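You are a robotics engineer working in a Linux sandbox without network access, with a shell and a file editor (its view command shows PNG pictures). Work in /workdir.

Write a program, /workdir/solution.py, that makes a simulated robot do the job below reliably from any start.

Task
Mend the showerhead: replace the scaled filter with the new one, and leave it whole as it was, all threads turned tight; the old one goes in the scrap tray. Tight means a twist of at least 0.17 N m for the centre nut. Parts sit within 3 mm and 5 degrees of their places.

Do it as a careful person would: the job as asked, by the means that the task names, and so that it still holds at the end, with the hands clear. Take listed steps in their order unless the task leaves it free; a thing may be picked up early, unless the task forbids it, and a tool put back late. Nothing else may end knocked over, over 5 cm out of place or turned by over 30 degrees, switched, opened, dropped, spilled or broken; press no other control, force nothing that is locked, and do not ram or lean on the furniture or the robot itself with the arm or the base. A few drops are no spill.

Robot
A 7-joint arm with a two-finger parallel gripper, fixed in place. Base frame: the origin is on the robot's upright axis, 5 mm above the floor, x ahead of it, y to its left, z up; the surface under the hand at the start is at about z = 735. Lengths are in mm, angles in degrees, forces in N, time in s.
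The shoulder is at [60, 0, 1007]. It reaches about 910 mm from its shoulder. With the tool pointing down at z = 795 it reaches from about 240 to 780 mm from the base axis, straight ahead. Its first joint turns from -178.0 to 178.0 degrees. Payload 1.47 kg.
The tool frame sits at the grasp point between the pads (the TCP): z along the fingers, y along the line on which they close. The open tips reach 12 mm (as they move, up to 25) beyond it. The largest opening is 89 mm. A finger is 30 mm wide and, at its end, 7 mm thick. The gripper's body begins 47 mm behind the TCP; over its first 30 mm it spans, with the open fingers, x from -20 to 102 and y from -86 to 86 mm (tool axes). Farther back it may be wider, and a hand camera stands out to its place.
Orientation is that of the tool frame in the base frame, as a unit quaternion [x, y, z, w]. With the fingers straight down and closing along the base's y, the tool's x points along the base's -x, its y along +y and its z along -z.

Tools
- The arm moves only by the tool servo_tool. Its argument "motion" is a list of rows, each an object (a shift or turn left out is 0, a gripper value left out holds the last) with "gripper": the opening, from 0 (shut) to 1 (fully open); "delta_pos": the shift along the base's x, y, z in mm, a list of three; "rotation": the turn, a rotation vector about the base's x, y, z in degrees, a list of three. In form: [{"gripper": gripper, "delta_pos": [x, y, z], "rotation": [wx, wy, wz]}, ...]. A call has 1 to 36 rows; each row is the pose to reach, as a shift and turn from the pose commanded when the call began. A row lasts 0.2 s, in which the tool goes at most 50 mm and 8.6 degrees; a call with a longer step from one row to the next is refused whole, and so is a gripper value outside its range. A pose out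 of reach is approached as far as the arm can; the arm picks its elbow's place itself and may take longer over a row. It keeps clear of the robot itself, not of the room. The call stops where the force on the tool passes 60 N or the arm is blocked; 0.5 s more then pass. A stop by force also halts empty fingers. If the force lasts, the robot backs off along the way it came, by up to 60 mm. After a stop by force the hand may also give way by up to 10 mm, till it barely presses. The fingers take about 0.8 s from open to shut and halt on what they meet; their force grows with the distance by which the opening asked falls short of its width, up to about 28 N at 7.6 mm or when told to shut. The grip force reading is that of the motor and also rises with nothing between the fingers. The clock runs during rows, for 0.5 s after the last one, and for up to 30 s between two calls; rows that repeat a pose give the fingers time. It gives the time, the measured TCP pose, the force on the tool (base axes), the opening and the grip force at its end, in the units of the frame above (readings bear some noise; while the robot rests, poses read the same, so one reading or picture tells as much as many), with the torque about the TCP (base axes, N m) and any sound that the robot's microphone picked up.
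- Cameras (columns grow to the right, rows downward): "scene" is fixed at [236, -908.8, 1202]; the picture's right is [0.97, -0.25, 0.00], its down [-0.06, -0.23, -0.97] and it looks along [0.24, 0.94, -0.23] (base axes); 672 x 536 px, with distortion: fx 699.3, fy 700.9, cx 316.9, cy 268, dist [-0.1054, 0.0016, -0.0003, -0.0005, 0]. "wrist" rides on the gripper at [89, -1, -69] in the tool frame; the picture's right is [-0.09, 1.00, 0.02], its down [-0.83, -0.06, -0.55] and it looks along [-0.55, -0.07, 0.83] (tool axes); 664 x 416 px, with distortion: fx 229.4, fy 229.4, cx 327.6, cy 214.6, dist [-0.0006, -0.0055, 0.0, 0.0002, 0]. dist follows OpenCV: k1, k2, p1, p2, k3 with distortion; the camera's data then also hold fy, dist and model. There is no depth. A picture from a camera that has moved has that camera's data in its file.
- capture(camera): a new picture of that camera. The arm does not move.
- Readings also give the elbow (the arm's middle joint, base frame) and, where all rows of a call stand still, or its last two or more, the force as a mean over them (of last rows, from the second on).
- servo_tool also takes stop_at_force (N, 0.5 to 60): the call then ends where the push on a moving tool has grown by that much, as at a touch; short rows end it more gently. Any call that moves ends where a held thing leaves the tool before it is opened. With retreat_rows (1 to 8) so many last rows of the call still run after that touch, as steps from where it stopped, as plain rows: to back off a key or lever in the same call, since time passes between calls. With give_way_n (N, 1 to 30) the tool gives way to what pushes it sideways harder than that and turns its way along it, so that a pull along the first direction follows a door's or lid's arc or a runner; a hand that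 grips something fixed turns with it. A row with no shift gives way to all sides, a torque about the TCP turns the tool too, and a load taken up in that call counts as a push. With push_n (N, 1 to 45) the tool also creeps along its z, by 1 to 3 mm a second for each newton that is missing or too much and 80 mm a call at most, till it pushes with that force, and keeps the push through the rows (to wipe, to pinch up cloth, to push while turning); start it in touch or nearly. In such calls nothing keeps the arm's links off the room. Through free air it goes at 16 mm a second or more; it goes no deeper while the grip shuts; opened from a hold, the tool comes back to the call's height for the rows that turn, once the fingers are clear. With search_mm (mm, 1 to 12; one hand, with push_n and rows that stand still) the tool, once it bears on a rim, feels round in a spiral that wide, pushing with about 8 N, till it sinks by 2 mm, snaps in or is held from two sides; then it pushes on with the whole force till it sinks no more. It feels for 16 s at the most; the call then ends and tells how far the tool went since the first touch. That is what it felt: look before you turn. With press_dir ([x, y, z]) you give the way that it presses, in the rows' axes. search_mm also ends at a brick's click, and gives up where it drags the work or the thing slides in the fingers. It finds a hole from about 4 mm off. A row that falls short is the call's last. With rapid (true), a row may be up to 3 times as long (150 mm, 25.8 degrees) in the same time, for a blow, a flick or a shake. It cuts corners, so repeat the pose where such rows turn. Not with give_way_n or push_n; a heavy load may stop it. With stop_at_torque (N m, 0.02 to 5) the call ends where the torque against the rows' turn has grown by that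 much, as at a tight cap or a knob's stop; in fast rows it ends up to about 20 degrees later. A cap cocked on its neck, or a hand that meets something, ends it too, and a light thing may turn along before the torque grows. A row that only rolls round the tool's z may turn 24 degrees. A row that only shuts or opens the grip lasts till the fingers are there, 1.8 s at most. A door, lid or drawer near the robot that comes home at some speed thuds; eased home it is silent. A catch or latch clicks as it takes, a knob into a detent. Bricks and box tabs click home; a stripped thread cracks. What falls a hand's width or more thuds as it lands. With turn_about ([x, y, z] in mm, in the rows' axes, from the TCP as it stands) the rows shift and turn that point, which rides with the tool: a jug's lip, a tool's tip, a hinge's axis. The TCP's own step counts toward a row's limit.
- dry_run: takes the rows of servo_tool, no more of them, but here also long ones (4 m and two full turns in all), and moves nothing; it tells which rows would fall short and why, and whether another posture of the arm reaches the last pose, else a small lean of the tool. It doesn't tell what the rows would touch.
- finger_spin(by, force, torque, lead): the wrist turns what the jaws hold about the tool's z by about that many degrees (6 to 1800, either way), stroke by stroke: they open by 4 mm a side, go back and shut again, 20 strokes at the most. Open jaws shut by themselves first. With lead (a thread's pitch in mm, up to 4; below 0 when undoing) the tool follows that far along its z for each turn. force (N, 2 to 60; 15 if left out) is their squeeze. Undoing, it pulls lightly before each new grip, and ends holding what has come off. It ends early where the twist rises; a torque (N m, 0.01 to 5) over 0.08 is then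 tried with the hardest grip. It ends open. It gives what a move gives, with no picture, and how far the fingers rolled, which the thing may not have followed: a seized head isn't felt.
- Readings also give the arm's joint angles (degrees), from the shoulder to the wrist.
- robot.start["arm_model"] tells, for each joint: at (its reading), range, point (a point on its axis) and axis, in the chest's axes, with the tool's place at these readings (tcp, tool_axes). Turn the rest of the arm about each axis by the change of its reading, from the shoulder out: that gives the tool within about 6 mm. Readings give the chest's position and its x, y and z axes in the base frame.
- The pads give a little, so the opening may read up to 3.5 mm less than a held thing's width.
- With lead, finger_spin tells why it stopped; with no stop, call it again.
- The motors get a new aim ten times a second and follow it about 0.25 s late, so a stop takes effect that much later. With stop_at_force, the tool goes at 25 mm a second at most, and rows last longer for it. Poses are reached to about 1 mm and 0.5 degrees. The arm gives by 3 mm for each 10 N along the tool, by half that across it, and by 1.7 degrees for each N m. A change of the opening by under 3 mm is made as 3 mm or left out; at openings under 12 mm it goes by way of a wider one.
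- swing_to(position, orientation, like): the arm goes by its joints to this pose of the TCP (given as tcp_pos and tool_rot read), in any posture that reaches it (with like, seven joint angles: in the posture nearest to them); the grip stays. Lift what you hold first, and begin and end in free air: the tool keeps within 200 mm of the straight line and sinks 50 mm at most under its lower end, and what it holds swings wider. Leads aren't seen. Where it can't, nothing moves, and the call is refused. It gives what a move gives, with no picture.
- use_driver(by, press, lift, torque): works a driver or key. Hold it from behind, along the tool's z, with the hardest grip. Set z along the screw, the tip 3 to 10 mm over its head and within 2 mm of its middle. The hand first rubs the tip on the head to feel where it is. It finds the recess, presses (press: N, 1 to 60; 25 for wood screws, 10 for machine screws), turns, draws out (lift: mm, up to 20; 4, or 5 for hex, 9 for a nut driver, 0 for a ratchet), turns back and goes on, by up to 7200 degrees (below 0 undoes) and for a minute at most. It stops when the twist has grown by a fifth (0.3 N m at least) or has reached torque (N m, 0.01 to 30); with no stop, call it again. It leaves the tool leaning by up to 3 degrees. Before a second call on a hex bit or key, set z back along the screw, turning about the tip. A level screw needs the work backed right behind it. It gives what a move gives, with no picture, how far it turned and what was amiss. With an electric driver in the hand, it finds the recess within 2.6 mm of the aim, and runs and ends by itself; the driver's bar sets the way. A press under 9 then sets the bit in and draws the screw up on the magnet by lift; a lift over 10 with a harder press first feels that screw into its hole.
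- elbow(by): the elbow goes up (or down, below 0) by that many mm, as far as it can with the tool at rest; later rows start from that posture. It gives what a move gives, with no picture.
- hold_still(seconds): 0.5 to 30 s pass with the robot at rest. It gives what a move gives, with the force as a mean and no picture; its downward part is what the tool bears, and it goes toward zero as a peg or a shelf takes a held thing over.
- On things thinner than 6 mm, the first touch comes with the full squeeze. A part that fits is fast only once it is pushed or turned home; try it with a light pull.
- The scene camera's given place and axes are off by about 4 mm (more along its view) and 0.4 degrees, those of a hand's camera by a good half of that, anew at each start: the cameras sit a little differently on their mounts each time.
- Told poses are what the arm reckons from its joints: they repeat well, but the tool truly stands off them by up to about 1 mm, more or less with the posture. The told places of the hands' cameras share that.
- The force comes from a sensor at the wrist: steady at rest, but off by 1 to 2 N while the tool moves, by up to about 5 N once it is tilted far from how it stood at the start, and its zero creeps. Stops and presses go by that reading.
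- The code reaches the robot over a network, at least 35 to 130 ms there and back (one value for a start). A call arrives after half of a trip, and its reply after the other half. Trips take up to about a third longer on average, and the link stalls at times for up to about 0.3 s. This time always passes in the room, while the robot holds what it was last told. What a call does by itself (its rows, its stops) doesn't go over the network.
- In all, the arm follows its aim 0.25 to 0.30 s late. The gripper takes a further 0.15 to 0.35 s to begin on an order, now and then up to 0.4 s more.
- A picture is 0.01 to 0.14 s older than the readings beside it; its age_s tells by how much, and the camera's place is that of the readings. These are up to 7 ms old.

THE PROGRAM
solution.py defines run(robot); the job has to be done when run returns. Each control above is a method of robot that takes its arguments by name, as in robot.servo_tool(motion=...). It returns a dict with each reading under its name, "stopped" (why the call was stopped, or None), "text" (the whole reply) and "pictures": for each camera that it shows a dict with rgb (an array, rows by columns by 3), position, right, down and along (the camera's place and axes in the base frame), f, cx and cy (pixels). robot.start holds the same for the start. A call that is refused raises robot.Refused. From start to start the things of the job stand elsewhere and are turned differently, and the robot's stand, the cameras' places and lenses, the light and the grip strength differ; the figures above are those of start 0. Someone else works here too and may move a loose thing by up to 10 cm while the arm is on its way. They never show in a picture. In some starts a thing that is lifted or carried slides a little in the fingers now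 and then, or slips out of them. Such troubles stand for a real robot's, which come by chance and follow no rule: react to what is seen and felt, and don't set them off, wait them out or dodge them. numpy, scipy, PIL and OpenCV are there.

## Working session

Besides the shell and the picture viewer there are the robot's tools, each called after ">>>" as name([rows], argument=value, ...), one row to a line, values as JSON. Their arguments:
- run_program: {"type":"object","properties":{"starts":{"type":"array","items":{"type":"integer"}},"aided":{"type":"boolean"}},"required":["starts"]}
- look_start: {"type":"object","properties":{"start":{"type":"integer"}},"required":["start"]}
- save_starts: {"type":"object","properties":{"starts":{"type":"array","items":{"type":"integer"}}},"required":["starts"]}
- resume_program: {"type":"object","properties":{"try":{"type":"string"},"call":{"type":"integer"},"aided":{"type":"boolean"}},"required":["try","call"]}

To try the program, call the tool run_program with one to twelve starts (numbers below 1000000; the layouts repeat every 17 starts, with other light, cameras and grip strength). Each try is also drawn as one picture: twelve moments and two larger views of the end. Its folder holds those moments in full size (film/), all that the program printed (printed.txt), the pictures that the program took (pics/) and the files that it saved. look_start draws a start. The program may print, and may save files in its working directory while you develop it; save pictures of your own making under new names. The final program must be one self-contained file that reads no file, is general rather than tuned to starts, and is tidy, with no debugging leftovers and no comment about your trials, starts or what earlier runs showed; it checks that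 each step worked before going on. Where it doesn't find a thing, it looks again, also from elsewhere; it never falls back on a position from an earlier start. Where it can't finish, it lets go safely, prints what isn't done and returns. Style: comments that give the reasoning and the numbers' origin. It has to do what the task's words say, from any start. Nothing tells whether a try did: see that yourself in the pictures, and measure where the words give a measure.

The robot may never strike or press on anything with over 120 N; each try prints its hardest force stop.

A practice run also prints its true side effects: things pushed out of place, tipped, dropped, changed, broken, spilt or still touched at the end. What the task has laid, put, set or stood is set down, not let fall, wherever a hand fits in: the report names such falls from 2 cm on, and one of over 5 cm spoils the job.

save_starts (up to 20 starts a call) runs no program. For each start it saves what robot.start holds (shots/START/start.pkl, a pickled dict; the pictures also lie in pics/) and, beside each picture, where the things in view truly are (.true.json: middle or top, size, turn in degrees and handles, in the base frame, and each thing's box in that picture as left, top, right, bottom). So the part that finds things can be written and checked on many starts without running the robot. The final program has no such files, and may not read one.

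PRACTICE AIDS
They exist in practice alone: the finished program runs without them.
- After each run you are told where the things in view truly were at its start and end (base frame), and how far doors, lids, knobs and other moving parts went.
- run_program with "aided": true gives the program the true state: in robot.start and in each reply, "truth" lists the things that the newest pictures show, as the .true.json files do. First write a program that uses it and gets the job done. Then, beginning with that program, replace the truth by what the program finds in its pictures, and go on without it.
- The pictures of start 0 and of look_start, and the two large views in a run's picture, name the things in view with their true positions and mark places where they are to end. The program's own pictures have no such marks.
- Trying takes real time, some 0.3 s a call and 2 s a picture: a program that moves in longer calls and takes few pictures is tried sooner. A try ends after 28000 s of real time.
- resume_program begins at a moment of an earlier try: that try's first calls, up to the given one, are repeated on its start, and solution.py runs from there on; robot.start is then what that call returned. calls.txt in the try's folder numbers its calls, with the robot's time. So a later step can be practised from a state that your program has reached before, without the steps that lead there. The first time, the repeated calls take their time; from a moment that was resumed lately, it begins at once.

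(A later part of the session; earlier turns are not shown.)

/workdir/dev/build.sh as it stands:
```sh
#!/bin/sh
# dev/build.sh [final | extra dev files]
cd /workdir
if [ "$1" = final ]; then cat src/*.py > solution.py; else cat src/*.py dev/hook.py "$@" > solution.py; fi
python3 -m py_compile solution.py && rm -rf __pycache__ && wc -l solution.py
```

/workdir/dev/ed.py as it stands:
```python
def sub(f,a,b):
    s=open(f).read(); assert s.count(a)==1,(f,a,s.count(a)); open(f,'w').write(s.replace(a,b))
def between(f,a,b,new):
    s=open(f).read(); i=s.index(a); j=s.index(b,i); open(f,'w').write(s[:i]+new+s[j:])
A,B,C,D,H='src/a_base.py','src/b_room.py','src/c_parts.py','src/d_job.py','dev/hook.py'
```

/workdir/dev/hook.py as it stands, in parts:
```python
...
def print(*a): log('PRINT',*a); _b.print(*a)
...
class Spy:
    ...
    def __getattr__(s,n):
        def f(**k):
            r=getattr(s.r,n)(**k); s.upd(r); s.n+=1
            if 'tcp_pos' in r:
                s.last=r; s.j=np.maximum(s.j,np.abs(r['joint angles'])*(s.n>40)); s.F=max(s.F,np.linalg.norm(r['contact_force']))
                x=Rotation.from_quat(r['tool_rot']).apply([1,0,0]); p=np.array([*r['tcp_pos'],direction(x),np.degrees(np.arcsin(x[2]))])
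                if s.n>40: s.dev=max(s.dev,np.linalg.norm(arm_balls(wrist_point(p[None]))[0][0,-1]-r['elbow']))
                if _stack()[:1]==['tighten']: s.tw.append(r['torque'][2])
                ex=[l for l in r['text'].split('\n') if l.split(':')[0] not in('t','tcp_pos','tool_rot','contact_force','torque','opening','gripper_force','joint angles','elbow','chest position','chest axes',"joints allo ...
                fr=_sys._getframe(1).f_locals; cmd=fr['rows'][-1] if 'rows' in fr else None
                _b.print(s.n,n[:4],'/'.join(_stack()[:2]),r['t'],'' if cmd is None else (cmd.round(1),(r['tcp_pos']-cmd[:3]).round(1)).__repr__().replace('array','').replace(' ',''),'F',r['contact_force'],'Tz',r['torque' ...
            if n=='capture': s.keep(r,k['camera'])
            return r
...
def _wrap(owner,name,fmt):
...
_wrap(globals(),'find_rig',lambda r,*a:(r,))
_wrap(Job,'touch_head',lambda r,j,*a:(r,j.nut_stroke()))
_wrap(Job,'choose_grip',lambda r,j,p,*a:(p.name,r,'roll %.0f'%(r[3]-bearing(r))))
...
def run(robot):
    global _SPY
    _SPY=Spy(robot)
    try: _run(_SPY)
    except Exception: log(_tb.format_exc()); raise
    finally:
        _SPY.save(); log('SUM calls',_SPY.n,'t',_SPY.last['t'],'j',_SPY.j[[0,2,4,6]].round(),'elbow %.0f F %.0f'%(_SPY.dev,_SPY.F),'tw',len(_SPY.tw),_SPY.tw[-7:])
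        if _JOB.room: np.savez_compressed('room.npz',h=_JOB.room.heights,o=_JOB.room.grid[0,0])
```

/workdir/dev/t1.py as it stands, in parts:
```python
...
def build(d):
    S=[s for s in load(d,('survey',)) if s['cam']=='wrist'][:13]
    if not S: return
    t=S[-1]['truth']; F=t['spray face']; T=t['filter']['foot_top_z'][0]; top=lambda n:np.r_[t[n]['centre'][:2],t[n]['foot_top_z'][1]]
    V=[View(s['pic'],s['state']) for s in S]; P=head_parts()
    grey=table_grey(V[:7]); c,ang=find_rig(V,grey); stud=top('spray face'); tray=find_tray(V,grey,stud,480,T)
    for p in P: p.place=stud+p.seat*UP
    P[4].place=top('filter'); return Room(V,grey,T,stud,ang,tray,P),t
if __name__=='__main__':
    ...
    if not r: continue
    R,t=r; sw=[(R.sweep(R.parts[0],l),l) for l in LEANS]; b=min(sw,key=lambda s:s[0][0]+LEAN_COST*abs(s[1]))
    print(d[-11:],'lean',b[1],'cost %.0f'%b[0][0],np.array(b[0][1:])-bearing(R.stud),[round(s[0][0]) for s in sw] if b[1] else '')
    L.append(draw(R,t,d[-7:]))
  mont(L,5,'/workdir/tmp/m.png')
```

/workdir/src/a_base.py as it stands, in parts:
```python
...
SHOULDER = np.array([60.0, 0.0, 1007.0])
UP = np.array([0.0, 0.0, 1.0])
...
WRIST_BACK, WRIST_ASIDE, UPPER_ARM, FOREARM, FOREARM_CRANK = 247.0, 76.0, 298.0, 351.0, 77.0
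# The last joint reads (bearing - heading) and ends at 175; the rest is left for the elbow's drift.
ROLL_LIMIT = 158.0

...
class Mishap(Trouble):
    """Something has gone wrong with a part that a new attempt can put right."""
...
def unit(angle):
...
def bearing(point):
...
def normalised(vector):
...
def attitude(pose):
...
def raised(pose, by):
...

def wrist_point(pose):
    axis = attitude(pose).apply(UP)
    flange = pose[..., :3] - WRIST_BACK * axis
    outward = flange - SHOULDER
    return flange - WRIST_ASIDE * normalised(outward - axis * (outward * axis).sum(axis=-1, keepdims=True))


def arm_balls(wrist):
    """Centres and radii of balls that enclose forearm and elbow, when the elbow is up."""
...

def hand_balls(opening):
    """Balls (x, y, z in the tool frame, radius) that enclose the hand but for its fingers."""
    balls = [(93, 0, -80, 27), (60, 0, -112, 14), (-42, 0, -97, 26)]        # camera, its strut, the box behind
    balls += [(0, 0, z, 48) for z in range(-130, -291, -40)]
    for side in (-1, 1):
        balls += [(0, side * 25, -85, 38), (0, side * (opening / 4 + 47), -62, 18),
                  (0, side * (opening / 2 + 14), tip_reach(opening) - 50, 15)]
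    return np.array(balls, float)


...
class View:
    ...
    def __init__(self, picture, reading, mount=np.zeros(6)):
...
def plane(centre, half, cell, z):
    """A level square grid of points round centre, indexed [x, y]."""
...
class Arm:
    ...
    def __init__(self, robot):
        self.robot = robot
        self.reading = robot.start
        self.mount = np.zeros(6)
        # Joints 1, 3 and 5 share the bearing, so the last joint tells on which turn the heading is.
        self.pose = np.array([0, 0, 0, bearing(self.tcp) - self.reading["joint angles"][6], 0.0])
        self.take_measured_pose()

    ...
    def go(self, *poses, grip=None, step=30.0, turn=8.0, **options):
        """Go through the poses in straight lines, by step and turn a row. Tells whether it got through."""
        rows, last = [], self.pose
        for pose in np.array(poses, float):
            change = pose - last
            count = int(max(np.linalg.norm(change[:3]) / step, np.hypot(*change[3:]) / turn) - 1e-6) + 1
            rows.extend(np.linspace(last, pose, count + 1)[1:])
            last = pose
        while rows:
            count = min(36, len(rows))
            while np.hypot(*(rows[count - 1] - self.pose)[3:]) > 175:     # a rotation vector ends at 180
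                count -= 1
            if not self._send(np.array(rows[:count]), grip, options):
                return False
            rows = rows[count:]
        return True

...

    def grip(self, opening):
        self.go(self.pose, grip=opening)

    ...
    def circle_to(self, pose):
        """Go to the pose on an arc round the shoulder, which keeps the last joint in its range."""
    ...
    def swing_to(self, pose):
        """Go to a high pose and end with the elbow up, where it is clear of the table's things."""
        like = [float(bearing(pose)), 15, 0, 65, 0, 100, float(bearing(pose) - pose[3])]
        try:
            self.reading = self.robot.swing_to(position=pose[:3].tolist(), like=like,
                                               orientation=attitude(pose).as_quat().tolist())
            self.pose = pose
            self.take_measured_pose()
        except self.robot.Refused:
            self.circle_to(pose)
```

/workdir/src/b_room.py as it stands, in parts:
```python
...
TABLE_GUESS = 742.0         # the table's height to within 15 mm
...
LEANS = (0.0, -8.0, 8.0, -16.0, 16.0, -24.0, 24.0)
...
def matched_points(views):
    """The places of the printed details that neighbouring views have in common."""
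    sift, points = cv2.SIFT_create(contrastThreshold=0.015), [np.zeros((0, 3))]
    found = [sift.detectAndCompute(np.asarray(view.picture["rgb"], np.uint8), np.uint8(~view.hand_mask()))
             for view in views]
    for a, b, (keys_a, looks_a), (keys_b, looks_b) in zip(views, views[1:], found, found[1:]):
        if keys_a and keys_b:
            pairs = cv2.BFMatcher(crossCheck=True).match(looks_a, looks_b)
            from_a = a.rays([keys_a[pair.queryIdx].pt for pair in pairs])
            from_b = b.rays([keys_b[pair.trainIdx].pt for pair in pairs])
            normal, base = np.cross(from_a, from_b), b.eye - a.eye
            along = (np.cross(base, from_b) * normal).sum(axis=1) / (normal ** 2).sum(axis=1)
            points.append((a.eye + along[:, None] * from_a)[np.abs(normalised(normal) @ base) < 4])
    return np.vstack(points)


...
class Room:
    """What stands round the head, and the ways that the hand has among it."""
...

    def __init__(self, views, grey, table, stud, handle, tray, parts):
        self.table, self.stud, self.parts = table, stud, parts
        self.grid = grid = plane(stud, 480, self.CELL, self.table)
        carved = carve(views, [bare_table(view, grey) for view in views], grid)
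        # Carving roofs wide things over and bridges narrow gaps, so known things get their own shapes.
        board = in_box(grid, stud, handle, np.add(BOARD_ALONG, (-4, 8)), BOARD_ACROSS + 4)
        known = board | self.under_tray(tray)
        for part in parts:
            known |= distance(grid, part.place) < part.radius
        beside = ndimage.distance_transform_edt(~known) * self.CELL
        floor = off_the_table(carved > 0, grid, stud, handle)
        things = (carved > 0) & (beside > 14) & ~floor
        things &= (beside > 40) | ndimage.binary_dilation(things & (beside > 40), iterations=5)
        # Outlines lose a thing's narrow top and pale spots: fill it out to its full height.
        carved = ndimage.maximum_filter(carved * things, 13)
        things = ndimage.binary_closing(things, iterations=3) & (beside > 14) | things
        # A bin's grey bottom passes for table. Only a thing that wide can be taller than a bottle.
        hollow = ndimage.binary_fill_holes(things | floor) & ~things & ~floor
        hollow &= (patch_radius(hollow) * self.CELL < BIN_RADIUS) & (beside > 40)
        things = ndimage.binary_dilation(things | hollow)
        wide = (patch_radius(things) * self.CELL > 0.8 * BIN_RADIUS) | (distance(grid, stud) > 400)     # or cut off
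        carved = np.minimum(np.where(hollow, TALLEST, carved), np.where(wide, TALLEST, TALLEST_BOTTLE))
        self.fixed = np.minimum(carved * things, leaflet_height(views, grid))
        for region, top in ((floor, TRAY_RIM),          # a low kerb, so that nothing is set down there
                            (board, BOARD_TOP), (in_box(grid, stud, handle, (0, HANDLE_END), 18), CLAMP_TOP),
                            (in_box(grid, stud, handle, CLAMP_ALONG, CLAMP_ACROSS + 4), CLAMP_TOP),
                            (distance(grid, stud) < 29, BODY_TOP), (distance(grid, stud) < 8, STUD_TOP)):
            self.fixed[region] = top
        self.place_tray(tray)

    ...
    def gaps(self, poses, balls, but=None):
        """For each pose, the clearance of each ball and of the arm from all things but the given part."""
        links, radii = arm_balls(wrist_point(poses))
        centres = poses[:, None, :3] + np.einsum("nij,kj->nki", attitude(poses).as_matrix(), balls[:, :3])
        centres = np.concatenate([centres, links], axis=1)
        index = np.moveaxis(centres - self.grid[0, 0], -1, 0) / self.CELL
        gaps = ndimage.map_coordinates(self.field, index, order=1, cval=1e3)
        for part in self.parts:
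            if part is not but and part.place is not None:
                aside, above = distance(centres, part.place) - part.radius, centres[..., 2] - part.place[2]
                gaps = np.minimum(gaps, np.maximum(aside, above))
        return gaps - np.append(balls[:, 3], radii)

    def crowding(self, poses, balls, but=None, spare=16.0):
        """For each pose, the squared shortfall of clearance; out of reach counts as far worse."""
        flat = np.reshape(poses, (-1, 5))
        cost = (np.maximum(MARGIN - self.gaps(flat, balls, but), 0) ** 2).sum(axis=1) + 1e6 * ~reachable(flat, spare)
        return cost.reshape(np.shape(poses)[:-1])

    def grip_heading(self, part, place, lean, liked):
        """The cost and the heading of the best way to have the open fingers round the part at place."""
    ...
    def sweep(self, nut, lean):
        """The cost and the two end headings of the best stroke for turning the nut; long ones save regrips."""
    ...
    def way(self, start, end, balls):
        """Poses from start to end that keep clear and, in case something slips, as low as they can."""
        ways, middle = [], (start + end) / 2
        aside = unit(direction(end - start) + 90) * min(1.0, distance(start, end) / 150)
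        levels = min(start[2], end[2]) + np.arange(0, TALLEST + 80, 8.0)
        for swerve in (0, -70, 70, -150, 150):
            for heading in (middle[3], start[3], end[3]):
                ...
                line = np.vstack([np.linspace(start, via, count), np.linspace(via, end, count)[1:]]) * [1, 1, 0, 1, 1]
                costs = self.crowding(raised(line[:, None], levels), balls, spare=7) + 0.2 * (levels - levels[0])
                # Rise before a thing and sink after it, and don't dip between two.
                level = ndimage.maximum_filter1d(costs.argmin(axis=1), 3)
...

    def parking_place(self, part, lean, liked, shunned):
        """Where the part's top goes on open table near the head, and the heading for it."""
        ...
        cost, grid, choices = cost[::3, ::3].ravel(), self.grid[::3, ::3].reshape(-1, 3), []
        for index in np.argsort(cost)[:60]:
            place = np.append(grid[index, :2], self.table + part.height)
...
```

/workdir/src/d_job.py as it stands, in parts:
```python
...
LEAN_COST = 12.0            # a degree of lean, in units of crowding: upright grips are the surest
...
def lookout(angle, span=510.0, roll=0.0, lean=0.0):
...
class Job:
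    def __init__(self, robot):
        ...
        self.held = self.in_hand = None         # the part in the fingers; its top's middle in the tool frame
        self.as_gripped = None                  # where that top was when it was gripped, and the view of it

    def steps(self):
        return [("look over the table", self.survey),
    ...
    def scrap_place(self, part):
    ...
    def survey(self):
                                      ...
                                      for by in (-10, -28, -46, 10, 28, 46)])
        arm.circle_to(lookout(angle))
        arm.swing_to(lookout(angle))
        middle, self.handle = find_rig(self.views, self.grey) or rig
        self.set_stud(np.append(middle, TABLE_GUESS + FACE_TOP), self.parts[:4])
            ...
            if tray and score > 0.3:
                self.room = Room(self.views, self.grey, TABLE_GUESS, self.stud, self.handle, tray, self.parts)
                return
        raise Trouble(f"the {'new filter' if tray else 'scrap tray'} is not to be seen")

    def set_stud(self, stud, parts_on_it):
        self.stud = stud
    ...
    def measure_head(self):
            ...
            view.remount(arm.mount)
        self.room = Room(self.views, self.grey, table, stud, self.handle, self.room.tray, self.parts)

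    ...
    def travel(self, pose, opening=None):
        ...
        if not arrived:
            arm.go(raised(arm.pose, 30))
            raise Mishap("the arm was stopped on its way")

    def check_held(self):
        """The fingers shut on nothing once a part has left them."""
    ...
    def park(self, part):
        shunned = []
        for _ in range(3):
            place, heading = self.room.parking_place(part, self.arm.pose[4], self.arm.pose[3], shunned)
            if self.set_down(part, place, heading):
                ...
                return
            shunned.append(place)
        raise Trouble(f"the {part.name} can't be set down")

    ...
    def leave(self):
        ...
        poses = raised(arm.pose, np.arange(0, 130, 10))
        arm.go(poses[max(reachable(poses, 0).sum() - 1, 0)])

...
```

```bash
cd /workdir
python3 - <<'EOF'
exec(open('dev/ed.py').read())
between(A,'def wrist_point(pose):','def hand_balls','''def arm_points(poses, swivel):
    """For each pose, points from the wrist joint along the forearm, and last the elbow.

    The swivel is the elbow's angle round the line from shoulder to wrist: 0 is up, 90 to the right.
    """
    axis = attitude(poses).apply(UP)
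    flange, crank = poses[:, :3] - WRIST_BACK * axis, SHOULDER
    for _ in range(3):          # the wrist joint stands off toward the forearm, whose place depends on it
        outward = flange - crank
        wrist = flange - WRIST_ASIDE * normalised(outward - axis * (outward * axis).sum(axis=1, keepdims=True))
        stretch = np.linalg.norm(wrist - SHOULDER, axis=1, keepdims=True)
        line = (wrist - SHOULDER) / stretch
        upward = normalised(UP - line * line[:, 2:])
        bend = np.dstack([upward, np.cross(line, upward)]) @ unit(swivel)
        along = np.clip((UPPER_ARM ** 2 - FOREARM ** 2 + stretch ** 2) / (2 * stretch), -UPPER_ARM, UPPER_ARM)
        elbow = SHOULDER + along * line + np.sqrt(UPPER_ARM ** 2 - along ** 2) * bend
        crank = elbow + FOREARM_CRANK * bend
    return np.concatenate([np.linspace(wrist, crank, len(ARM_RADII) - 1, axis=1), elbow[:, None]], axis=1)


def reachable(poses, swivel, spare):
    """Whether the arm gets to each pose short of full stretch, of folding up and of the last joint's end."""
    stretch = np.linalg.norm(arm_points(poses, swivel)[:, 0] - SHOULDER, axis=1)
    last_joint = bearing(poses) - poses[:, 3] + swivel / 2
    return (stretch > 200) & (stretch < UPPER_ARM + FOREARM - spare) & (np.abs(last_joint) < ROLL_LIMIT - spare)


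''')
sub(A,'''# The last joint reads (bearing - heading) and ends at 175; the rest is left for the elbow's drift.
ROLL_LIMIT = 158.0''','''ARM_RADII = [50.0] + [42.0] * 7 + [80.0]        # of the wrist joint, the forearm and the elbow
ROLL_LIMIT = 158.0          # the last joint ends at 175; the rest is left for the elbow's drift''')
sub(A,'''        self.mount = np.zeros(6)
''','''        self.mount, self.swivel = np.zeros(6), 0.0
''')
sub(A,'''            count = min(36, len(rows))
''','''            self.keep_elbow()
            count = min(10 if self.swivel else 36, len(rows))
''')
sub(A,'''    def grip(self, opening):''','''    def keep_elbow(self):
        """The elbow wanders off as the hand moves and rolls; bring it back to its height."""
        by = arm_points(self.pose[None], self.swivel)[0, -1, 2] - self.reading["elbow"][2]
        if abs(by) > (15 if self.swivel else 25):
            self.reading = self.robot.elbow(by=float(by))

    def grip(self, opening):''')
between(A,'''        """Go to a high pose and end''','''        try:''','''        """Go to a high pose and end with the elbow up, a little to the side of the swivel."""
        like = np.array([bearing(pose), 15, 0, 65, 0, 100, bearing(pose) - pose[3]])
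        like += np.sign(self.swivel) * np.array([-45, 0, 60, 0, -30, 0, 15])
''')
sub(A,'like=like,','like=like.tolist(),')
sub(B,'''    def __init__(self, views, grey, table, stud, handle, tray, parts):
        self.table, self.stud, self.parts = table, stud, parts
''','''    def __init__(self, arm, views, grey, table, stud, handle, tray, parts):
        self.arm, self.table, self.stud, self.parts = arm, table, stud, parts
''')
sub(B,'''        links, radii = arm_balls(wrist_point(poses))
''','')
sub(B,'[centres, links]','[centres, arm_points(poses, self.arm.swivel)]')
sub(B,'balls[:, 3], radii)','balls[:, 3], ARM_RADII)')
sub(B,'''.sum(axis=1) + 1e6 * ~reachable(flat, spare)
''','''.sum(axis=1)
        cost += 1e6 * ~reachable(flat, self.arm.swivel, spare)
''')
sub(D,'''                self.room = Room(self.views, self.grey, TABLE_GUESS, self.stud, self.handle, tray, self.parts)
                return
''','''                self.room = Room(arm, self.views, self.grey, TABLE_GUESS, self.stud, self.handle, tray, self.parts)
                return self.choose_swivel()
''')
sub(D,'Room(self.views, self.grey, table,','Room(arm, self.views, self.grey, table,')
sub(D,'''        arm.circle_to(lookout(angle))
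        arm.swing_to(lookout(angle))
''','''        arm.circle_to(lookout(angle))
''')
sub(D,'''    def set_stud(''','''    def choose_swivel(self):
        """Work with the elbow up, unless something tall between robot and work is better passed by its side."""
        arm, costs = self.arm, {}
        stops = [(part, part.place) for part in self.parts] + [(self.scaled, self.scrap_place(self.scaled))]
        for arm.swivel in (0.0, -65.0, 65.0):
            costs[arm.swivel] = SWIVEL_COST * abs(arm.swivel) + max(
                min(self.room.grip_heading(*stop, lean, 0)[0] + LEAN_COST * abs(lean) for lean in LEANS)
                for stop in stops)
        arm.swivel = min(costs, key=costs.get)
        arm.swing_to(lookout(bearing(self.stud)))

    def set_stud(''')
sub(D,'''PITCH = ''','''SWIVEL_COST = 3.0           # a degree of the elbow's swivel, likewise
PITCH = ''')
sub(D,'reachable(poses, 0)','reachable(poses, arm.swivel, 10)')
sub(H,"arm_balls(wrist_point(p[None]))[0][0,-1]","arm_points(p[None],_JOB.arm.swivel)[0,-1]")
sub(H,"_wrap(Job,'touch_head'","_wrap(Job,'choose_swivel',lambda r,j:(j.arm.swivel,))\n_wrap(Job,'touch_head'")
sub(H,"'elbow %.0f F %.0f'%(_SPY.dev,_SPY.F)","'swivel %.0f elbow %.0f F %.0f'%(_JOB.arm.swivel,_SPY.dev,_SPY.F)")
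sub('dev/t1.py',"Room(V,grey,T","Room(type('A',(),{'swivel':0.})(),V,grey,T")
between('dev/t1.py',"    R,t=r; sw","    L.append",'''    R,t=r; o=[]
    stops=[(p,p.place) for p in R.parts]+[(R.parts[3],np.append(R.tray[0],R.table+31))]
    for R.arm.swivel in (0,-65,65):
        b=min([(R.sweep(R.parts[0],l),l) for l in LEANS],key=lambda s:s[0][0]+LEAN_COST*abs(s[1]))
        c=max(min((R.grip_heading(*s,l,0)[0]+LEAN_COST*abs(l),l,i) for l in LEANS) for i,s in enumerate(stops))
        o.append('| %.0f l%.0f #%d'%c+' sweep %.0f l%.0f %s'%(b[0][0],b[1],np.array(b[0][1:])-bearing(R.stud)))
    print(d[-11:],*o)
''')
EOF
python3 dev/t1.py 015 016 017 018
```

```text
/015_start0 | 27 l0 #3 sweep 12 l0 [-120.   50.] | 27 l0 #3 sweep 12 l0 [-120.   50.] | 27 l0 #3 sweep 30 l0 [-100.   50.]
/015_start2 | 27 l0 #3 sweep 34 l0 [-140.   10.] | 27 l0 #3 sweep 34 l0 [-140.   10.] | 110 l-8 #4 sweep 70 l0 [-100.   10.]
/015_start4 | 27 l0 #3 sweep 50 l0 [-140.   10.] | 27 l0 #3 sweep 50 l0 [-140.   10.] | 27 l0 #3 sweep 71 l0 [-100.   70.]
/015_start6 | 134 l8 #5 sweep 9 l0 [-90.  80.] | 201 l16 #5 sweep 9 l0 [-90.  80.] | 197 l16 #5 sweep 9 l0 [-90.  80.]
/015_start8 | 27 l0 #3 sweep 9 l0 [-90.  80.] | 27 l0 #3 sweep 9 l0 [-90.  80.] | 27 l0 #3 sweep 9 l0 [-90.  80.]
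/015_start9 | 27 l0 #3 sweep 9 l0 [-90.  80.] | 27 l0 #3 sweep 9 l0 [-90.  80.] | 27 l0 #3 sweep 9 l0 [-90.  80.]
015_start12 | 27 l0 #3 sweep 9 l0 [-90.  80.] | 27 l0 #3 sweep 9 l0 [-90.  80.] | 27 l0 #3 sweep 9 l0 [-90.  80.]
015_start15 | 28 l0 #3 sweep 9 l0 [-90.  80.] | 105 l-8 #3 sweep 9 l0 [-90.  80.] | 27 l0 #3 sweep 9 l0 [-90.  80.]
015_start23 | 100 l8 #5 sweep 9 l0 [-90.  80.] | 196 l16 #5 sweep 9 l0 [-90.  80.] | 196 l16 #5 sweep 9 l0 [-90.  80.]
015_start26 | 33 l0 #5 sweep 9 l0 [-90.  80.] | 330 l8 #5 sweep 9 l0 [-90.  80.] | 36 l0 #4 sweep 9 l0 [-90.  80.]
015_start33 | 5069 l24 #4 sweep 4819 l-8 [-60.   0.] | 37871 l24 #4 sweep 16102 l-8 [-80. -20.] | 222 l8 #4 sweep 973 l-16 [-100.  -40.]
015_start43 | 27 l0 #3 sweep 9 l0 [-90.  80.] | 27 l0 #3 sweep 9 l0 [-90.  80.] | 27 l0 #3 sweep 9 l0 [-90.  80.]
/016_start1 | 96 l8 #4 sweep 9 l0 [-90.  80.] | 96 l8 #4 sweep 9 l0 [-90.  80.] | 383 l24 #4 sweep 9 l0 [-90.  80.]
/016_start4 | 66 l0 #3 sweep 182 l0 [-140.  -70.] | 58 l0 #3 sweep 182 l0 [-140.  -70.] | 66 l0 #3 sweep 297 l0 [-100.  -40.]
/017_start4 | 29 l0 #3 sweep 82 l0 [-100.    0.] | 29 l0 #3 sweep 82 l0 [-100.    0.] | 157 l-8 #4 sweep 82 l0 [-100.    0.]
/017_start6 | 102 l8 #5 sweep 9 l0 [-90.  80.] | 197 l16 #5 sweep 9 l0 [-90.  80.] | 197 l16 #5 sweep 9 l0 [-90.  80.]
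017_start12 | 27 l0 #3 sweep 9 l0 [-90.  80.] | 77 l0 #5 sweep 9 l0 [-90.  80.] | 1222 l16 #4 sweep 9 l0 [-90.  80.]
017_start23 | 100 l8 #5 sweep 9 l0 [-90.  80.] | 196 l16 #5 sweep 9 l0 [-90.  80.] | 196 l16 #5 sweep 9 l0 [-90.  80.]
017_start26 | 118 l0 #5 sweep 9 l0 [-90.  80.] | 420 l8 #5 sweep 9 l0 [-90.  80.] | 628 l0 #4 sweep 9 l0 [-90.  80.]
017_start33 | 13986 l24 #4 sweep 4936 l-8 [-50.  10.] | 37210 l24 #4 sweep 16563 l-8 [-50.  10.] | 3488 l8 #4 sweep 1929 l16 [ 70. 130.]
018_start12 | 27 l0 #3 sweep 9 l0 [-90.  80.] | 27 l0 #3 sweep 9 l0 [-90.  80.] | 27 l0 #3 sweep 9 l0 [-90.  80.]
018_start26 | 33 l0 #5 sweep 9 l0 [-90.  80.] | 33 l0 #5 sweep 9 l0 [-90.  80.] | 33 l0 #5 sweep 9 l0 [-90.  80.]
018_start33 | 1301 l-24 #4 sweep 4650 l-16 [-100.  -40.] | 39084 l24 #4 sweep 15886 l-8 [-80. -20.] | 209 l0 #4 sweep 299 l-16 [-80. -20.]
018_start40 | 102 l8 #5 sweep 9 l0 [-90.  80.] | 719 l16 #5 sweep 9 l0 [-90.  80.] | 104 l-8 #4 sweep 9 l0 [-90.  80.]
018_start43 | 126 l-8 #4 sweep 9 l0 [-90.  80.] | 27 l0 #3 sweep 9 l0 [-90.  80.] | 191 l-8 #4 sweep 9 l0 [-90.  80.]
018_start50 | 5419 l-24 #3 sweep 4895 l-8 [-50.  10.] | 35733 l24 #4 sweep 15886 l-8 [-80. -20.] | 334 l8 #4 sweep 1492 l-16 [-100.  -40.]
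018_start55 | 27 l0 #3 sweep 9 l0 [-90.  80.] | 27 l0 #3 sweep 9 l0 [-90.  80.] | 27 l0 #3 sweep 9 l0 [-90.  80.]
018_start61 | 27 l0 #3 sweep 9 l0 [-90.  80.] | 160 l8 #5 sweep 9 l0 [-90.  80.] | 27 l0 #3 sweep 9 l0 [-90.  80.]
```

```bash
cd /workdir && python3 - <<'EOF'
exec(open('dev/ed.py').read())
between(D,'''            costs[arm.swivel] = SWIVEL''','''        arm.swivel = min(''','''            grips = [[self.room.grip_heading(*stop, lean, 0)[0] for lean in LEANS] for stop in stops]
            strokes = [self.room.sweep(self.nut, lean)[0] for lean in LEANS]
            worst = (np.vstack([grips, strokes]) + LEAN_COST * np.abs(LEANS)).min(axis=1).max()
            costs[arm.swivel] = worst + SWIVEL_COST * abs(arm.swivel)
''')
EOF
dev/build.sh; grep -h -E '^(slid|SUM)' runs/018_*/log.txt | awk '/^slid/{printf "%s:%.1f ",$3,$4} /^SUM/{print; }'
```

```text
1434 solution.py
filter:0.0 disc:0.0 face:0.0 SUM calls 490 t 775.8 j [ 75.  37.  21. 115.] elbow 70 F 31 tw 9 [0.22, 0.11, 0.31, 0.28, 0.43, 0.48, 0.49]
filter:0.0 disc:0.0 face:0.0 SUM calls 474 t 769.5 j [ 70.  32.  22. 120.] elbow 62 F 7 tw 6 [0.26, 0.29, 0.31, 0.39, 0.46, 0.49]
filter:0.6 disc:2.9 disc:0.0 face:0.2 SUM calls 620 t 1009.1 j [ 65.  50.  42. 134.] elbow 98 F 10 tw 0 []
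filter:0.0 disc:0.3 face:0.3 SUM calls 436 t 717.7 j [ 58.  32.  21. 118.] elbow 65 F 9 tw 7 [0.12, 0.18, 0.25, 0.09, 0.34, 0.4, 0.41]
filter:0.2 disc:0.0 face:0.0 SUM calls 481 t 819.3 j [ 81.  31.  21. 118.] elbow 58 F 6 tw 14 [0.15, 0.07, 0.23, 0.3, 0.34, 0.42, 0.44]
SUM calls 470 t 725.8 j [ 66.  32.  29. 120.] elbow 23 F 9 tw 0 []
filter:0.0 disc:0.0 face:0.0 SUM calls 445 t 735.8 j [ 36.  27.  16. 120.] elbow 43 F 9 tw 13 [0.31, 0.14, 0.09, 0.25, 0.38, 0.43, 0.41]
filter:0.0 disc:1.2 disc:2.6 disc:0.0 face:0.0 SUM calls 578 t 907.4 j [ 53.  26.  17. 119.] elbow 48 F 9 tw 8 [0.15, 0.16, 0.23, 0.31, 0.37, 0.38, 0.44]
```

>>> run_program(starts=[33,50,67,84,16], aided=true)

```text
start 33: the program ran to its end; ended at 793 s after 510 calls; force stops 0; side effects: none; picture: runs/020_start33/film.png
truly, at the start (base frame, mm): filter middle [596.0, 446.0, 758.0], turned 101.0 degrees; spray face middle [507.0, 442.0, 805.0], turned -79.0 degrees; centre nut middle [507.0, 442.0, 825.0], turned -79.0 degrees; scrap top [667.0, 220.0, 749.0], turned -88.0 degrees; perforated bin middle [340.0, 342.0, 925.0], turned 41.0 degrees
truly, at the end (base frame, mm): filter middle [596.0, 446.0, 758.0], turned 101.0 degrees; spreader disc middle [507.0, 442.0, 810.0], turned -79.0 degrees; spray face middle [588.0, 105.0, 758.0], turned -89.0 degrees; centre nut middle [513.0, 177.0, 752.0], turned -132.0 degrees; scaled filter middle [507.0, 442.0, 793.0], turned -79.0 degrees; scrap top [667.0, 220.0, 749.0], turned -88.0 degrees; scrap tray middle [667.0, 220.0, 757.0], turned -88.0 degrees; perforated bin middle [333.0, 349.0, 925.0], turned 42.0 degrees
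Trying again: the arm was stopped on its way.
Trying again: the arm was stopped on its way.
Trying again: the arm was stopped on its way.
Trying again: the arm was stopped on its way.
Trying again: the arm was stopped on its way.
Trying again: the arm was stopped on its way.
Stopped: 6 attempts with the spray face failed. Not done: take off the spray face, take off the spreader disc, scrap the scaled filter, fit the new filter, refit the spreader disc, refit the spray face, screw the centre nut tight.

start 50: the program ran to its end; ended at 837 s after 560 calls; force stops 0; side effects: none; picture: runs/020_start50/film.png
truly, at the start (base frame, mm): filter middle [596.0, 446.0, 758.0], turned 101.0 degrees; spray face middle [507.0, 442.0, 805.0], turned -79.0 degrees; centre nut middle [507.0, 442.0, 825.0], turned -79.0 degrees; scrap top [667.0, 220.0, 749.0], turned -88.0 degrees; perforated bin middle [340.0, 342.0, 925.0], turned 41.0 degrees
truly, at the end (base frame, mm): filter middle [596.0, 446.0, 758.0], turned 101.0 degrees; spreader disc middle [507.0, 442.0, 810.0], turned -79.0 degrees; spray face middle [550.0, 142.0, 758.0], turned -79.0 degrees; centre nut middle [459.0, 196.0, 752.0], turned -71.0 degrees; scaled filter middle [507.0, 441.0, 793.0], turned -79.0 degrees; scrap top [667.0, 220.0, 749.0], turned -88.0 degrees; perforated bin middle [340.0, 342.0, 925.0], turned 41.0 degrees; junior shampoo bottle middle [480.0, 683.0, 847.0], turned 104.0 degrees; leaflet middle [754.0, 561.0, 886.0], turned -91.0 degrees; scrap tray middle [667.0, 220.0, 757.0], turned -88.0 degrees
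Stopped: there is no free table for the spreader disc. Not done: take off the spreader disc, scrap the scaled filter, fit the new filter, refit the spreader disc, refit the spray face, screw the centre nut tight.

start 67: the program ran to its end; ended at 1029 s after 711 calls; force stops 0; side effects: none; picture: runs/020_start67/film.png
truly, at the start (base frame, mm): filter middle [596.0, 446.0, 758.0], turned 101.0 degrees; spray face middle [507.0, 442.0, 805.0], turned -79.0 degrees; centre nut middle [507.0, 442.0, 825.0], turned -79.0 degrees; scrap top [667.0, 220.0, 749.0], turned -88.0 degrees; tumbler middle [421.0, 254.0, 791.0], turned 86.0 degrees
truly, at the end (base frame, mm): spray face middle [506.0, 442.0, 805.0], turned -52.0 degrees; centre nut middle [507.0, 442.0, 825.0], turned 89.0 degrees; scaled filter middle [667.0, 223.0, 762.0], turned -79.0 degrees; scrap top [667.0, 220.0, 749.0], turned -88.0 degrees; tumbler middle [421.0, 254.0, 791.0], turned 86.0 degrees; leaflet middle [754.0, 561.0, 886.0], turned -91.0 degrees; scrap tray middle [667.0, 220.0, 757.0], turned -88.0 degrees
Trying again: the spray face slipped out of the fingers.
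The centre nut is down on the face and tight at 0.52 N m.
The showerhead is mended.

start 84: the program ran to its end; ended at 815 s after 534 calls; force stops 0; side effects: none; picture: runs/020_start84/film.png
truly, at the start (base frame, mm): filter middle [596.0, 446.0, 758.0], turned 101.0 degrees; spray face middle [507.0, 442.0, 805.0], turned -79.0 degrees; centre nut middle [507.0, 442.0, 825.0], turned -79.0 degrees; scrap top [667.0, 220.0, 749.0], turned -88.0 degrees; shower gel bottle middle [434.0, 223.0, 837.0], turned 77.0 degrees; scrap tray middle [667.0, 220.0, 757.0], turned -88.0 degrees
truly, at the end (base frame, mm): spray face middle [507.0, 442.0, 805.0], turned -78.0 degrees; centre nut middle [507.0, 442.0, 825.0], turned 127.0 degrees; scaled filter middle [667.0, 220.0, 762.0], turned -79.0 degrees; scrap top [668.0, 220.0, 749.0], turned -88.0 degrees; shower gel bottle middle [434.0, 223.0, 837.0], turned 77.0 degrees; leaflet middle [754.0, 561.0, 886.0], turned -91.0 degrees; scrap tray middle [668.0, 220.0, 757.0], turned -88.0 degrees
The centre nut is down on the face and tight at 0.38 N m.
The showerhead is mended.

start 16: the program ran to its end; ended at 876 s after 570 calls; force stops 0; side effects: none; picture: runs/020_start16/film.png
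truly, at the start (base frame, mm): filter middle [596.0, 446.0, 758.0], turned 101.0 degrees; spray face middle [507.0, 442.0, 805.0], turned -79.0 degrees; centre nut middle [507.0, 442.0, 825.0], turned -79.0 degrees; scrap top [667.0, 220.0, 749.0], turned -88.0 degrees; shower gel bottle middle [434.0, 223.0, 837.0], turned 77.0 degrees
truly, at the end (base frame, mm): spray face middle [507.0, 442.0, 805.0], turned -78.0 degrees; centre nut middle [507.0, 442.0, 825.0], turned 126.0 degrees; scaled filter middle [668.0, 223.0, 762.0], turned -79.0 degrees; scrap top [667.0, 220.0, 749.0], turned -88.0 degrees; shower gel bottle middle [434.0, 223.0, 837.0], turned 77.0 degrees; leaflet middle [754.0, 561.0, 886.0], turned -91.0 degrees; scrap tray middle [667.0, 220.0, 757.0], turned -88.0 degrees
Trying again: the new filter slipped out of the fingers.
Trying again: the spreader disc slipped out of the fingers.
The centre nut is down on the face and tight at 0.35 N m.
The showerhead is mended.
```

```bash
cd /workdir && grep -E 'choose|release|SUM|touch' runs/020_start33/log.txt | cut -c1-170; grep -n -E 'leant|out of reach|stopped' runs/020_start33/mycalls.txt | cut -c1-330 | head -8; echo; grep -E 'choose|release|SUM|touch' runs/020_start50/log.txt | cut -c1-170; grep -c leant runs/020_start50/mycalls.txt; python3 dev/roomplot.py runs/020_start33 runs/020_start50
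```

```text
choose_swivel 65.0
touch_head 832.0465383649563 (-16.0, -54.676298475079776, 5.323701524920224)
touch_head 818.2454891162695 (-16.0, -54.676298475079776, 5.323701524920224)
release centre nut [511.26 178.5  759.78] over table 0.27 over seat [   6.36 -264.15  -72.09] in hand [ 4.36  0.   17.61] t 659.2
choose_grip spray face [507.55 441.91 830.45 -15.16 -24.  ] roll -60
release spray face [586.7  106.76 771.77] over table -0.27 over seat [  81.69 -335.84  -46.48] in hand [ 2.14  0.   11.83] t 789.0
SUM calls 510 t 793.0 j [ 66. 102.  64. 124.] swivel 65 elbow 74 F 12 tw 0 []
473:475 serv travel/set_down 730.6 (([458.9,554.6,818.7,-45.2,-24.]),([3.7,1.,95.9])) F [0.6, 0.1, 0.3] Tz 0.04 o 53.1 j3 70.6 the forearm leant on something, up to 40 N stopped in row 7: the arm was blocked; the commanded pose is now the measured one
474:476 serv travel/set_down 731.5 (([462.6,555.6,944.6,-45.3,-24.4]),([-0.8,0.4,0.2])) F [1.0, -0.3, 0.5] Tz 0.03 o 53.1 j3 70.6 the forearm leant on something, up to 7 N
475:# PRINT Trying again: the arm was stopped on its way.
476:477 serv travel/set_down 733.5 (([459.,554.6,818.7,-45.3,-24.4]),([2.9,1.2,95.1])) F [0.8, 0.3, 0.1] Tz 0.05 o 53.1 j3 69.8 the forearm leant on something, up to 50 N stopped in row 7: the arm was blocked; the commanded pose is now the measured one
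477:478 serv travel/set_down 734.5 (([461.9,555.8,943.8,-45.3,-24.5]),([-1.2,0.3,0.3])) F [0.5, 0.2, 0.4] Tz 0.04 o 53.1 j3 69.9 the forearm leant on something, up to 5 N
478:# PRINT Trying again: the arm was stopped on its way.
479:479 serv travel/set_down 736.5 (([459.,554.5,818.7,-45.3,-24.5]),([1.8,-0.1,91.8])) F [-0.5, 3.1, -6.5] Tz 0.08 o 53.1 j3 69.7 the forearm leant on something, up to 61 N stopped in row 7: the arm was blocked; the commanded pose is now the measured one
480:480 serv travel/set_down 737.5 (([460.8,554.4,940.5,-45.4,-24.5]),([-0.2,1.8,1.8])) F [0.5, 0.1, 0.4] Tz 0.04 o 53.1 j3 69.5 the forearm leant on something, up to 5 N

choose_swivel 65.0
touch_head 831.1375800966025 (24.0, 104.67991517621834, 164.67991517621834)
touch_head 817.4316190141777 (24.0, 104.67991517621834, 164.67991517621834)
release centre nut [459.63 195.38 758.01] over table 1.11 over seat [ -48.33 -245.65  -73.46] in hand [-4.85  0.   18.19] t 719.5
choose_grip spray face [507.21 441.05 828.1   -5.45 -16.  ] roll -50
release spray face [550.18 141.1  770.63] over table 0.71 over seat [  42.29 -299.88  -46.8 ] in hand [3.76 0.   9.91] t 808.3
choose_grip spreader disc [507.64 441.01 832.92  -5.45 -16.  ] roll -50
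SUM calls 560 t 837.0 j [ 66. 101.  64. 128.] swivel 65 elbow 69 F 9 tw 0 []
0
```

View /workdir/tmp/m.png

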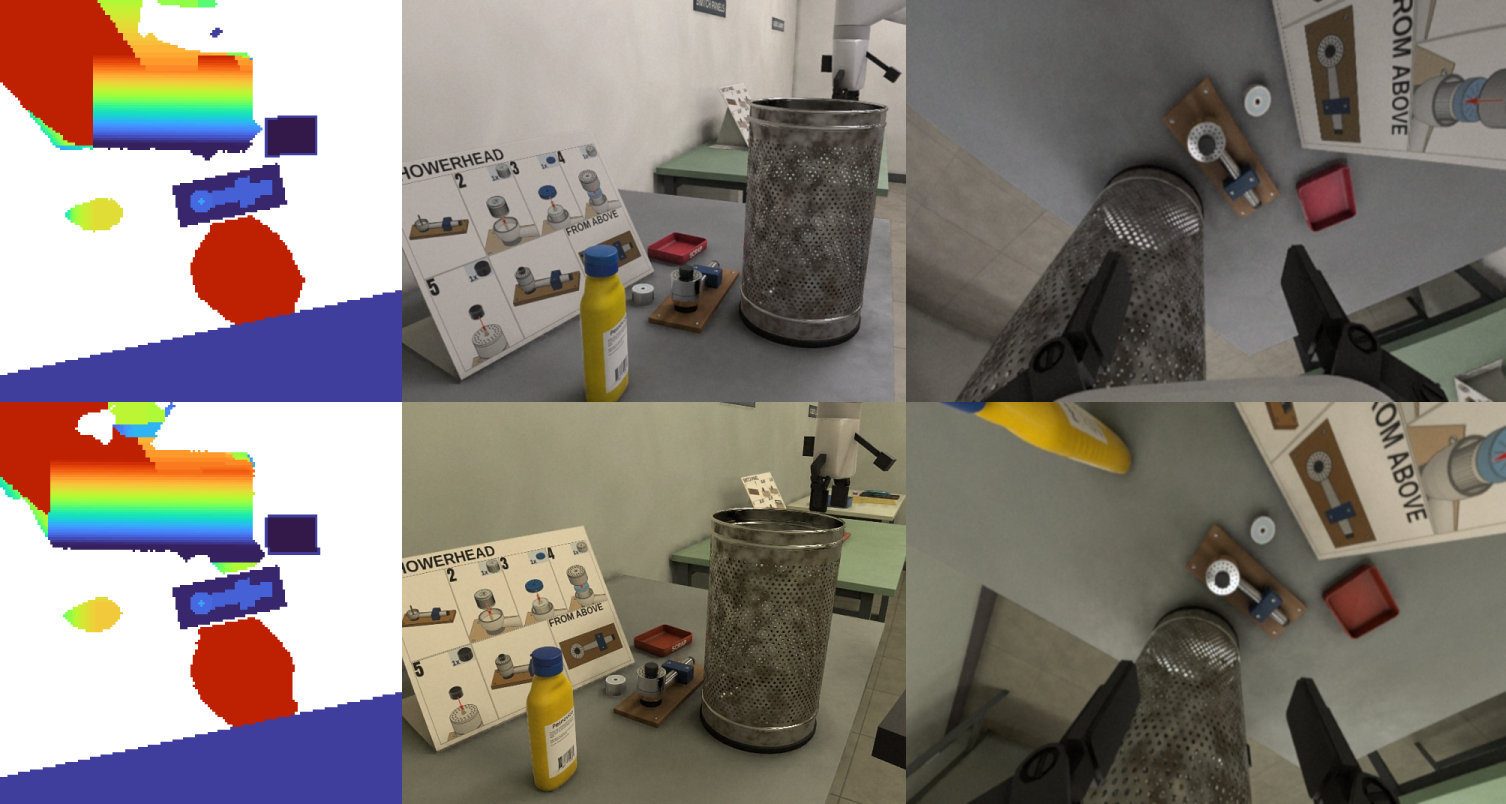

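```bash
cd /workdir; python3 - <<'EOF'
exec(open('dev/ed.py').read())
sub(B,'''        carved = np.minimum(np.where(hollow''','''        wide &= ndimage.distance_transform_edt(things | floor) * self.CELL > 20        # less its shadow
        carved = np.minimum(np.where(hollow''')
sub(B,'''        for index in np.argsort(cost)[:60]:''','''        upright = np.column_stack([grid + 30 * UP, bearing(grid), np.zeros(len(grid))])
        cost += self.crowding(upright, np.zeros((0, 4)))        # the arm alone, to draw up a short list
        for index in np.argsort(cost)[:60]:''')
sub(B,'''        self.grid = grid = plane(stud''','''        self.caution = 0.0          # how much higher ways go since the arm met something that the map lacks
        self.grid = grid = plane(stud''')
sub(B,'''+ 0.2 * (levels - levels[0])
''','''+ lifting
''')
sub(B,'''        for swerve in (0, -70''','''        lifting = 0.2 * np.abs(levels - levels[0] - self.caution)
        for swerve in (0, -70''')
sub(D,'''            arm.go(raised(arm.pose, 30))
            raise Mishap("the arm was stopped on its way")''','''            arm.go(raised(arm.pose, 30))
            self.room.caution += 70
            self.shunned.append(pose[:3])
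            raise Mishap("the arm was stopped on its way")''')
sub(D,'''        shunned = []
        for _ in range(3):
            place, heading = self.room.parking_place(part, self.arm.pose[4], self.arm.pose[3], shunned)''','''        for _ in range(3):
            place, heading = self.room.parking_place(part, self.arm.pose[4], self.arm.pose[3], self.shunned)''')
sub(D,"            shunned.append(place)\n","            self.shunned.append(place)\n")
sub(D,'''and the view of it
''','''and the view of it
        self.shunned = []                       # places that have proved bad for setting things down
''')
EOF
dev/build.sh; for r in 020_start16 020_start67; do grep -B2 -A30 'PRINT Try' runs/$r/mycalls.txt | grep -E 'left the tool|fit_top.*(approach)|spot' | cut -c1-200; done
```

```text
1441 solution.py
324 serv travel/line_up 477.9 (([504.2,444.4,885.7,134.7,-24.]),([83.2,4.4,45.9])) F [0.6, 0.2, -0.6] Tz 0.0 o 0.0 j3 12.0 heard: thud stopped in row 5: the held thing left the tool; the commanded pos
# fit_top pic43 sighted/approach new filter [579.42 440.5  771.18] off [-10.58  -5.84] k 1.000 s 0.57 true [580.0, 440.0, 771.0] tilt 0 yaw 79.0
# fit_top pic44 sighted/approach new filter [579.32 440.39 771.18] off [-0.1  -0.11] k 1.000 s 0.58 true [580.0, 440.0, 771.0] tilt 0 yaw 79.0
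367 serv travel/line_up 542.2 (([506.1,441.5,868.2,34.7,0.]),([-152.2,-8.2,-57.8])) F [0.1, 0.1, -0.7] Tz 0.01 o 25.9 j3 12.0 stopped in row 6: the held thing left the tool; the commanded pose is now 
# fit_top pic50 sighted/approach spreader disc [358.73 447.03 753.82] off [ 4.32 13.27] k 1.000 s 0.09 true [315.0, 433.0, 753.0] tilt 0 yaw -68.0
# spot spreader disc (0.6617640004013524, array([314.91, 433.25, 753.82])) true [315.0, 433.0, 753.0] tilt 0 yaw -68.0
# fit_top pic54 sighted/approach spreader disc [315.24 432.98 753.82] off [ 0.33 -0.28] k 1.000 s 0.67 true [315.0, 433.0, 753.0] tilt 0 yaw -68.0
474 serv travel/line_up 670.0 (([506.8,441.6,877.2,24.7,0.]),([-137.9,78.8,-73.])) F [0.5, 0.1, -0.4] Tz 0.0 o 42.1 j3 9.6 stopped in row 1: the held thing left the tool; the commanded pose is now the
# fit_top pic51 sighted/approach spray face [367.65 519.19 771.38] off [-1.47 -1.3 ] k 1.000 s 0.83 true [367.0, 519.0, 771.0] tilt 0 yaw -77.0
```

>>> run_program(starts=[33,50,33], aided=true)

```text
start 33: the program ran to its end; ended at 1401 s after 894 calls; force stops 0; side effects: none; picture: runs/021_start33/film.png
truly, at the start (base frame, mm): filter middle [596.0, 446.0, 758.0], turned 101.0 degrees; spray face middle [507.0, 442.0, 805.0], turned -79.0 degrees; centre nut middle [507.0, 442.0, 825.0], turned -79.0 degrees; scrap top [667.0, 220.0, 749.0], turned -88.0 degrees; toilet roll middle [487.0, 143.0, 794.0], turned 0.0 degrees; emptied perforated bin middle [323.0, 379.0, 925.0], turned 40.0 degrees
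truly, at the end (base frame, mm): spray face middle [507.0, 442.0, 805.0], turned -77.0 degrees; centre nut middle [507.0, 442.0, 825.0], turned -7.0 degrees; scaled filter middle [663.0, 225.0, 762.0], turned -79.0 degrees; scrap top [667.0, 220.0, 749.0], turned -88.0 degrees; emptied perforated bin middle [323.0, 379.0, 925.0], turned 40.0 degrees; leaflet middle [754.0, 561.0, 886.0], turned -91.0 degrees; toilet roll middle [487.0, 143.0, 794.0], turned 0.0 degrees; scrap tray middle [667.0, 220.0, 757.0], turned -88.0 degrees
The centre nut is down on the face and tight at 0.36 N m.
The showerhead is mended.

start 50: the program ran to its end; ended at 1135 s after 757 calls; force stops 0; side effects: none; picture: runs/021_start50/film.png
truly, at the start (base frame, mm): filter middle [596.0, 446.0, 758.0], turned 101.0 degrees; spray face middle [507.0, 442.0, 805.0], turned -79.0 degrees; centre nut middle [507.0, 442.0, 825.0], turned -79.0 degrees; scrap top [667.0, 220.0, 749.0], turned -88.0 degrees; emptied perforated bin middle [323.0, 379.0, 925.0], turned 40.0 degrees
truly, at the end (base frame, mm): filter middle [579.0, 415.0, 764.0], turned 76.0 degrees; spreader disc middle [585.0, 196.0, 749.0], turned -109.0 degrees; spray face middle [513.0, 159.0, 758.0], turned -79.0 degrees; centre nut middle [441.0, 250.0, 752.0], turned -111.0 degrees; scaled filter middle [673.0, 224.0, 762.0], turned 52.0 degrees; scrap top [667.0, 220.0, 749.0], turned -88.0 degrees; emptied perforated bin middle [323.0, 379.0, 925.0], turned 40.0 degrees
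Trying again: the new filter slipped out of the fingers.
Stopped: the new filter is not to be seen. Not done: fit the new filter, refit the spreader disc, refit the spray face, screw the centre nut tight.
```

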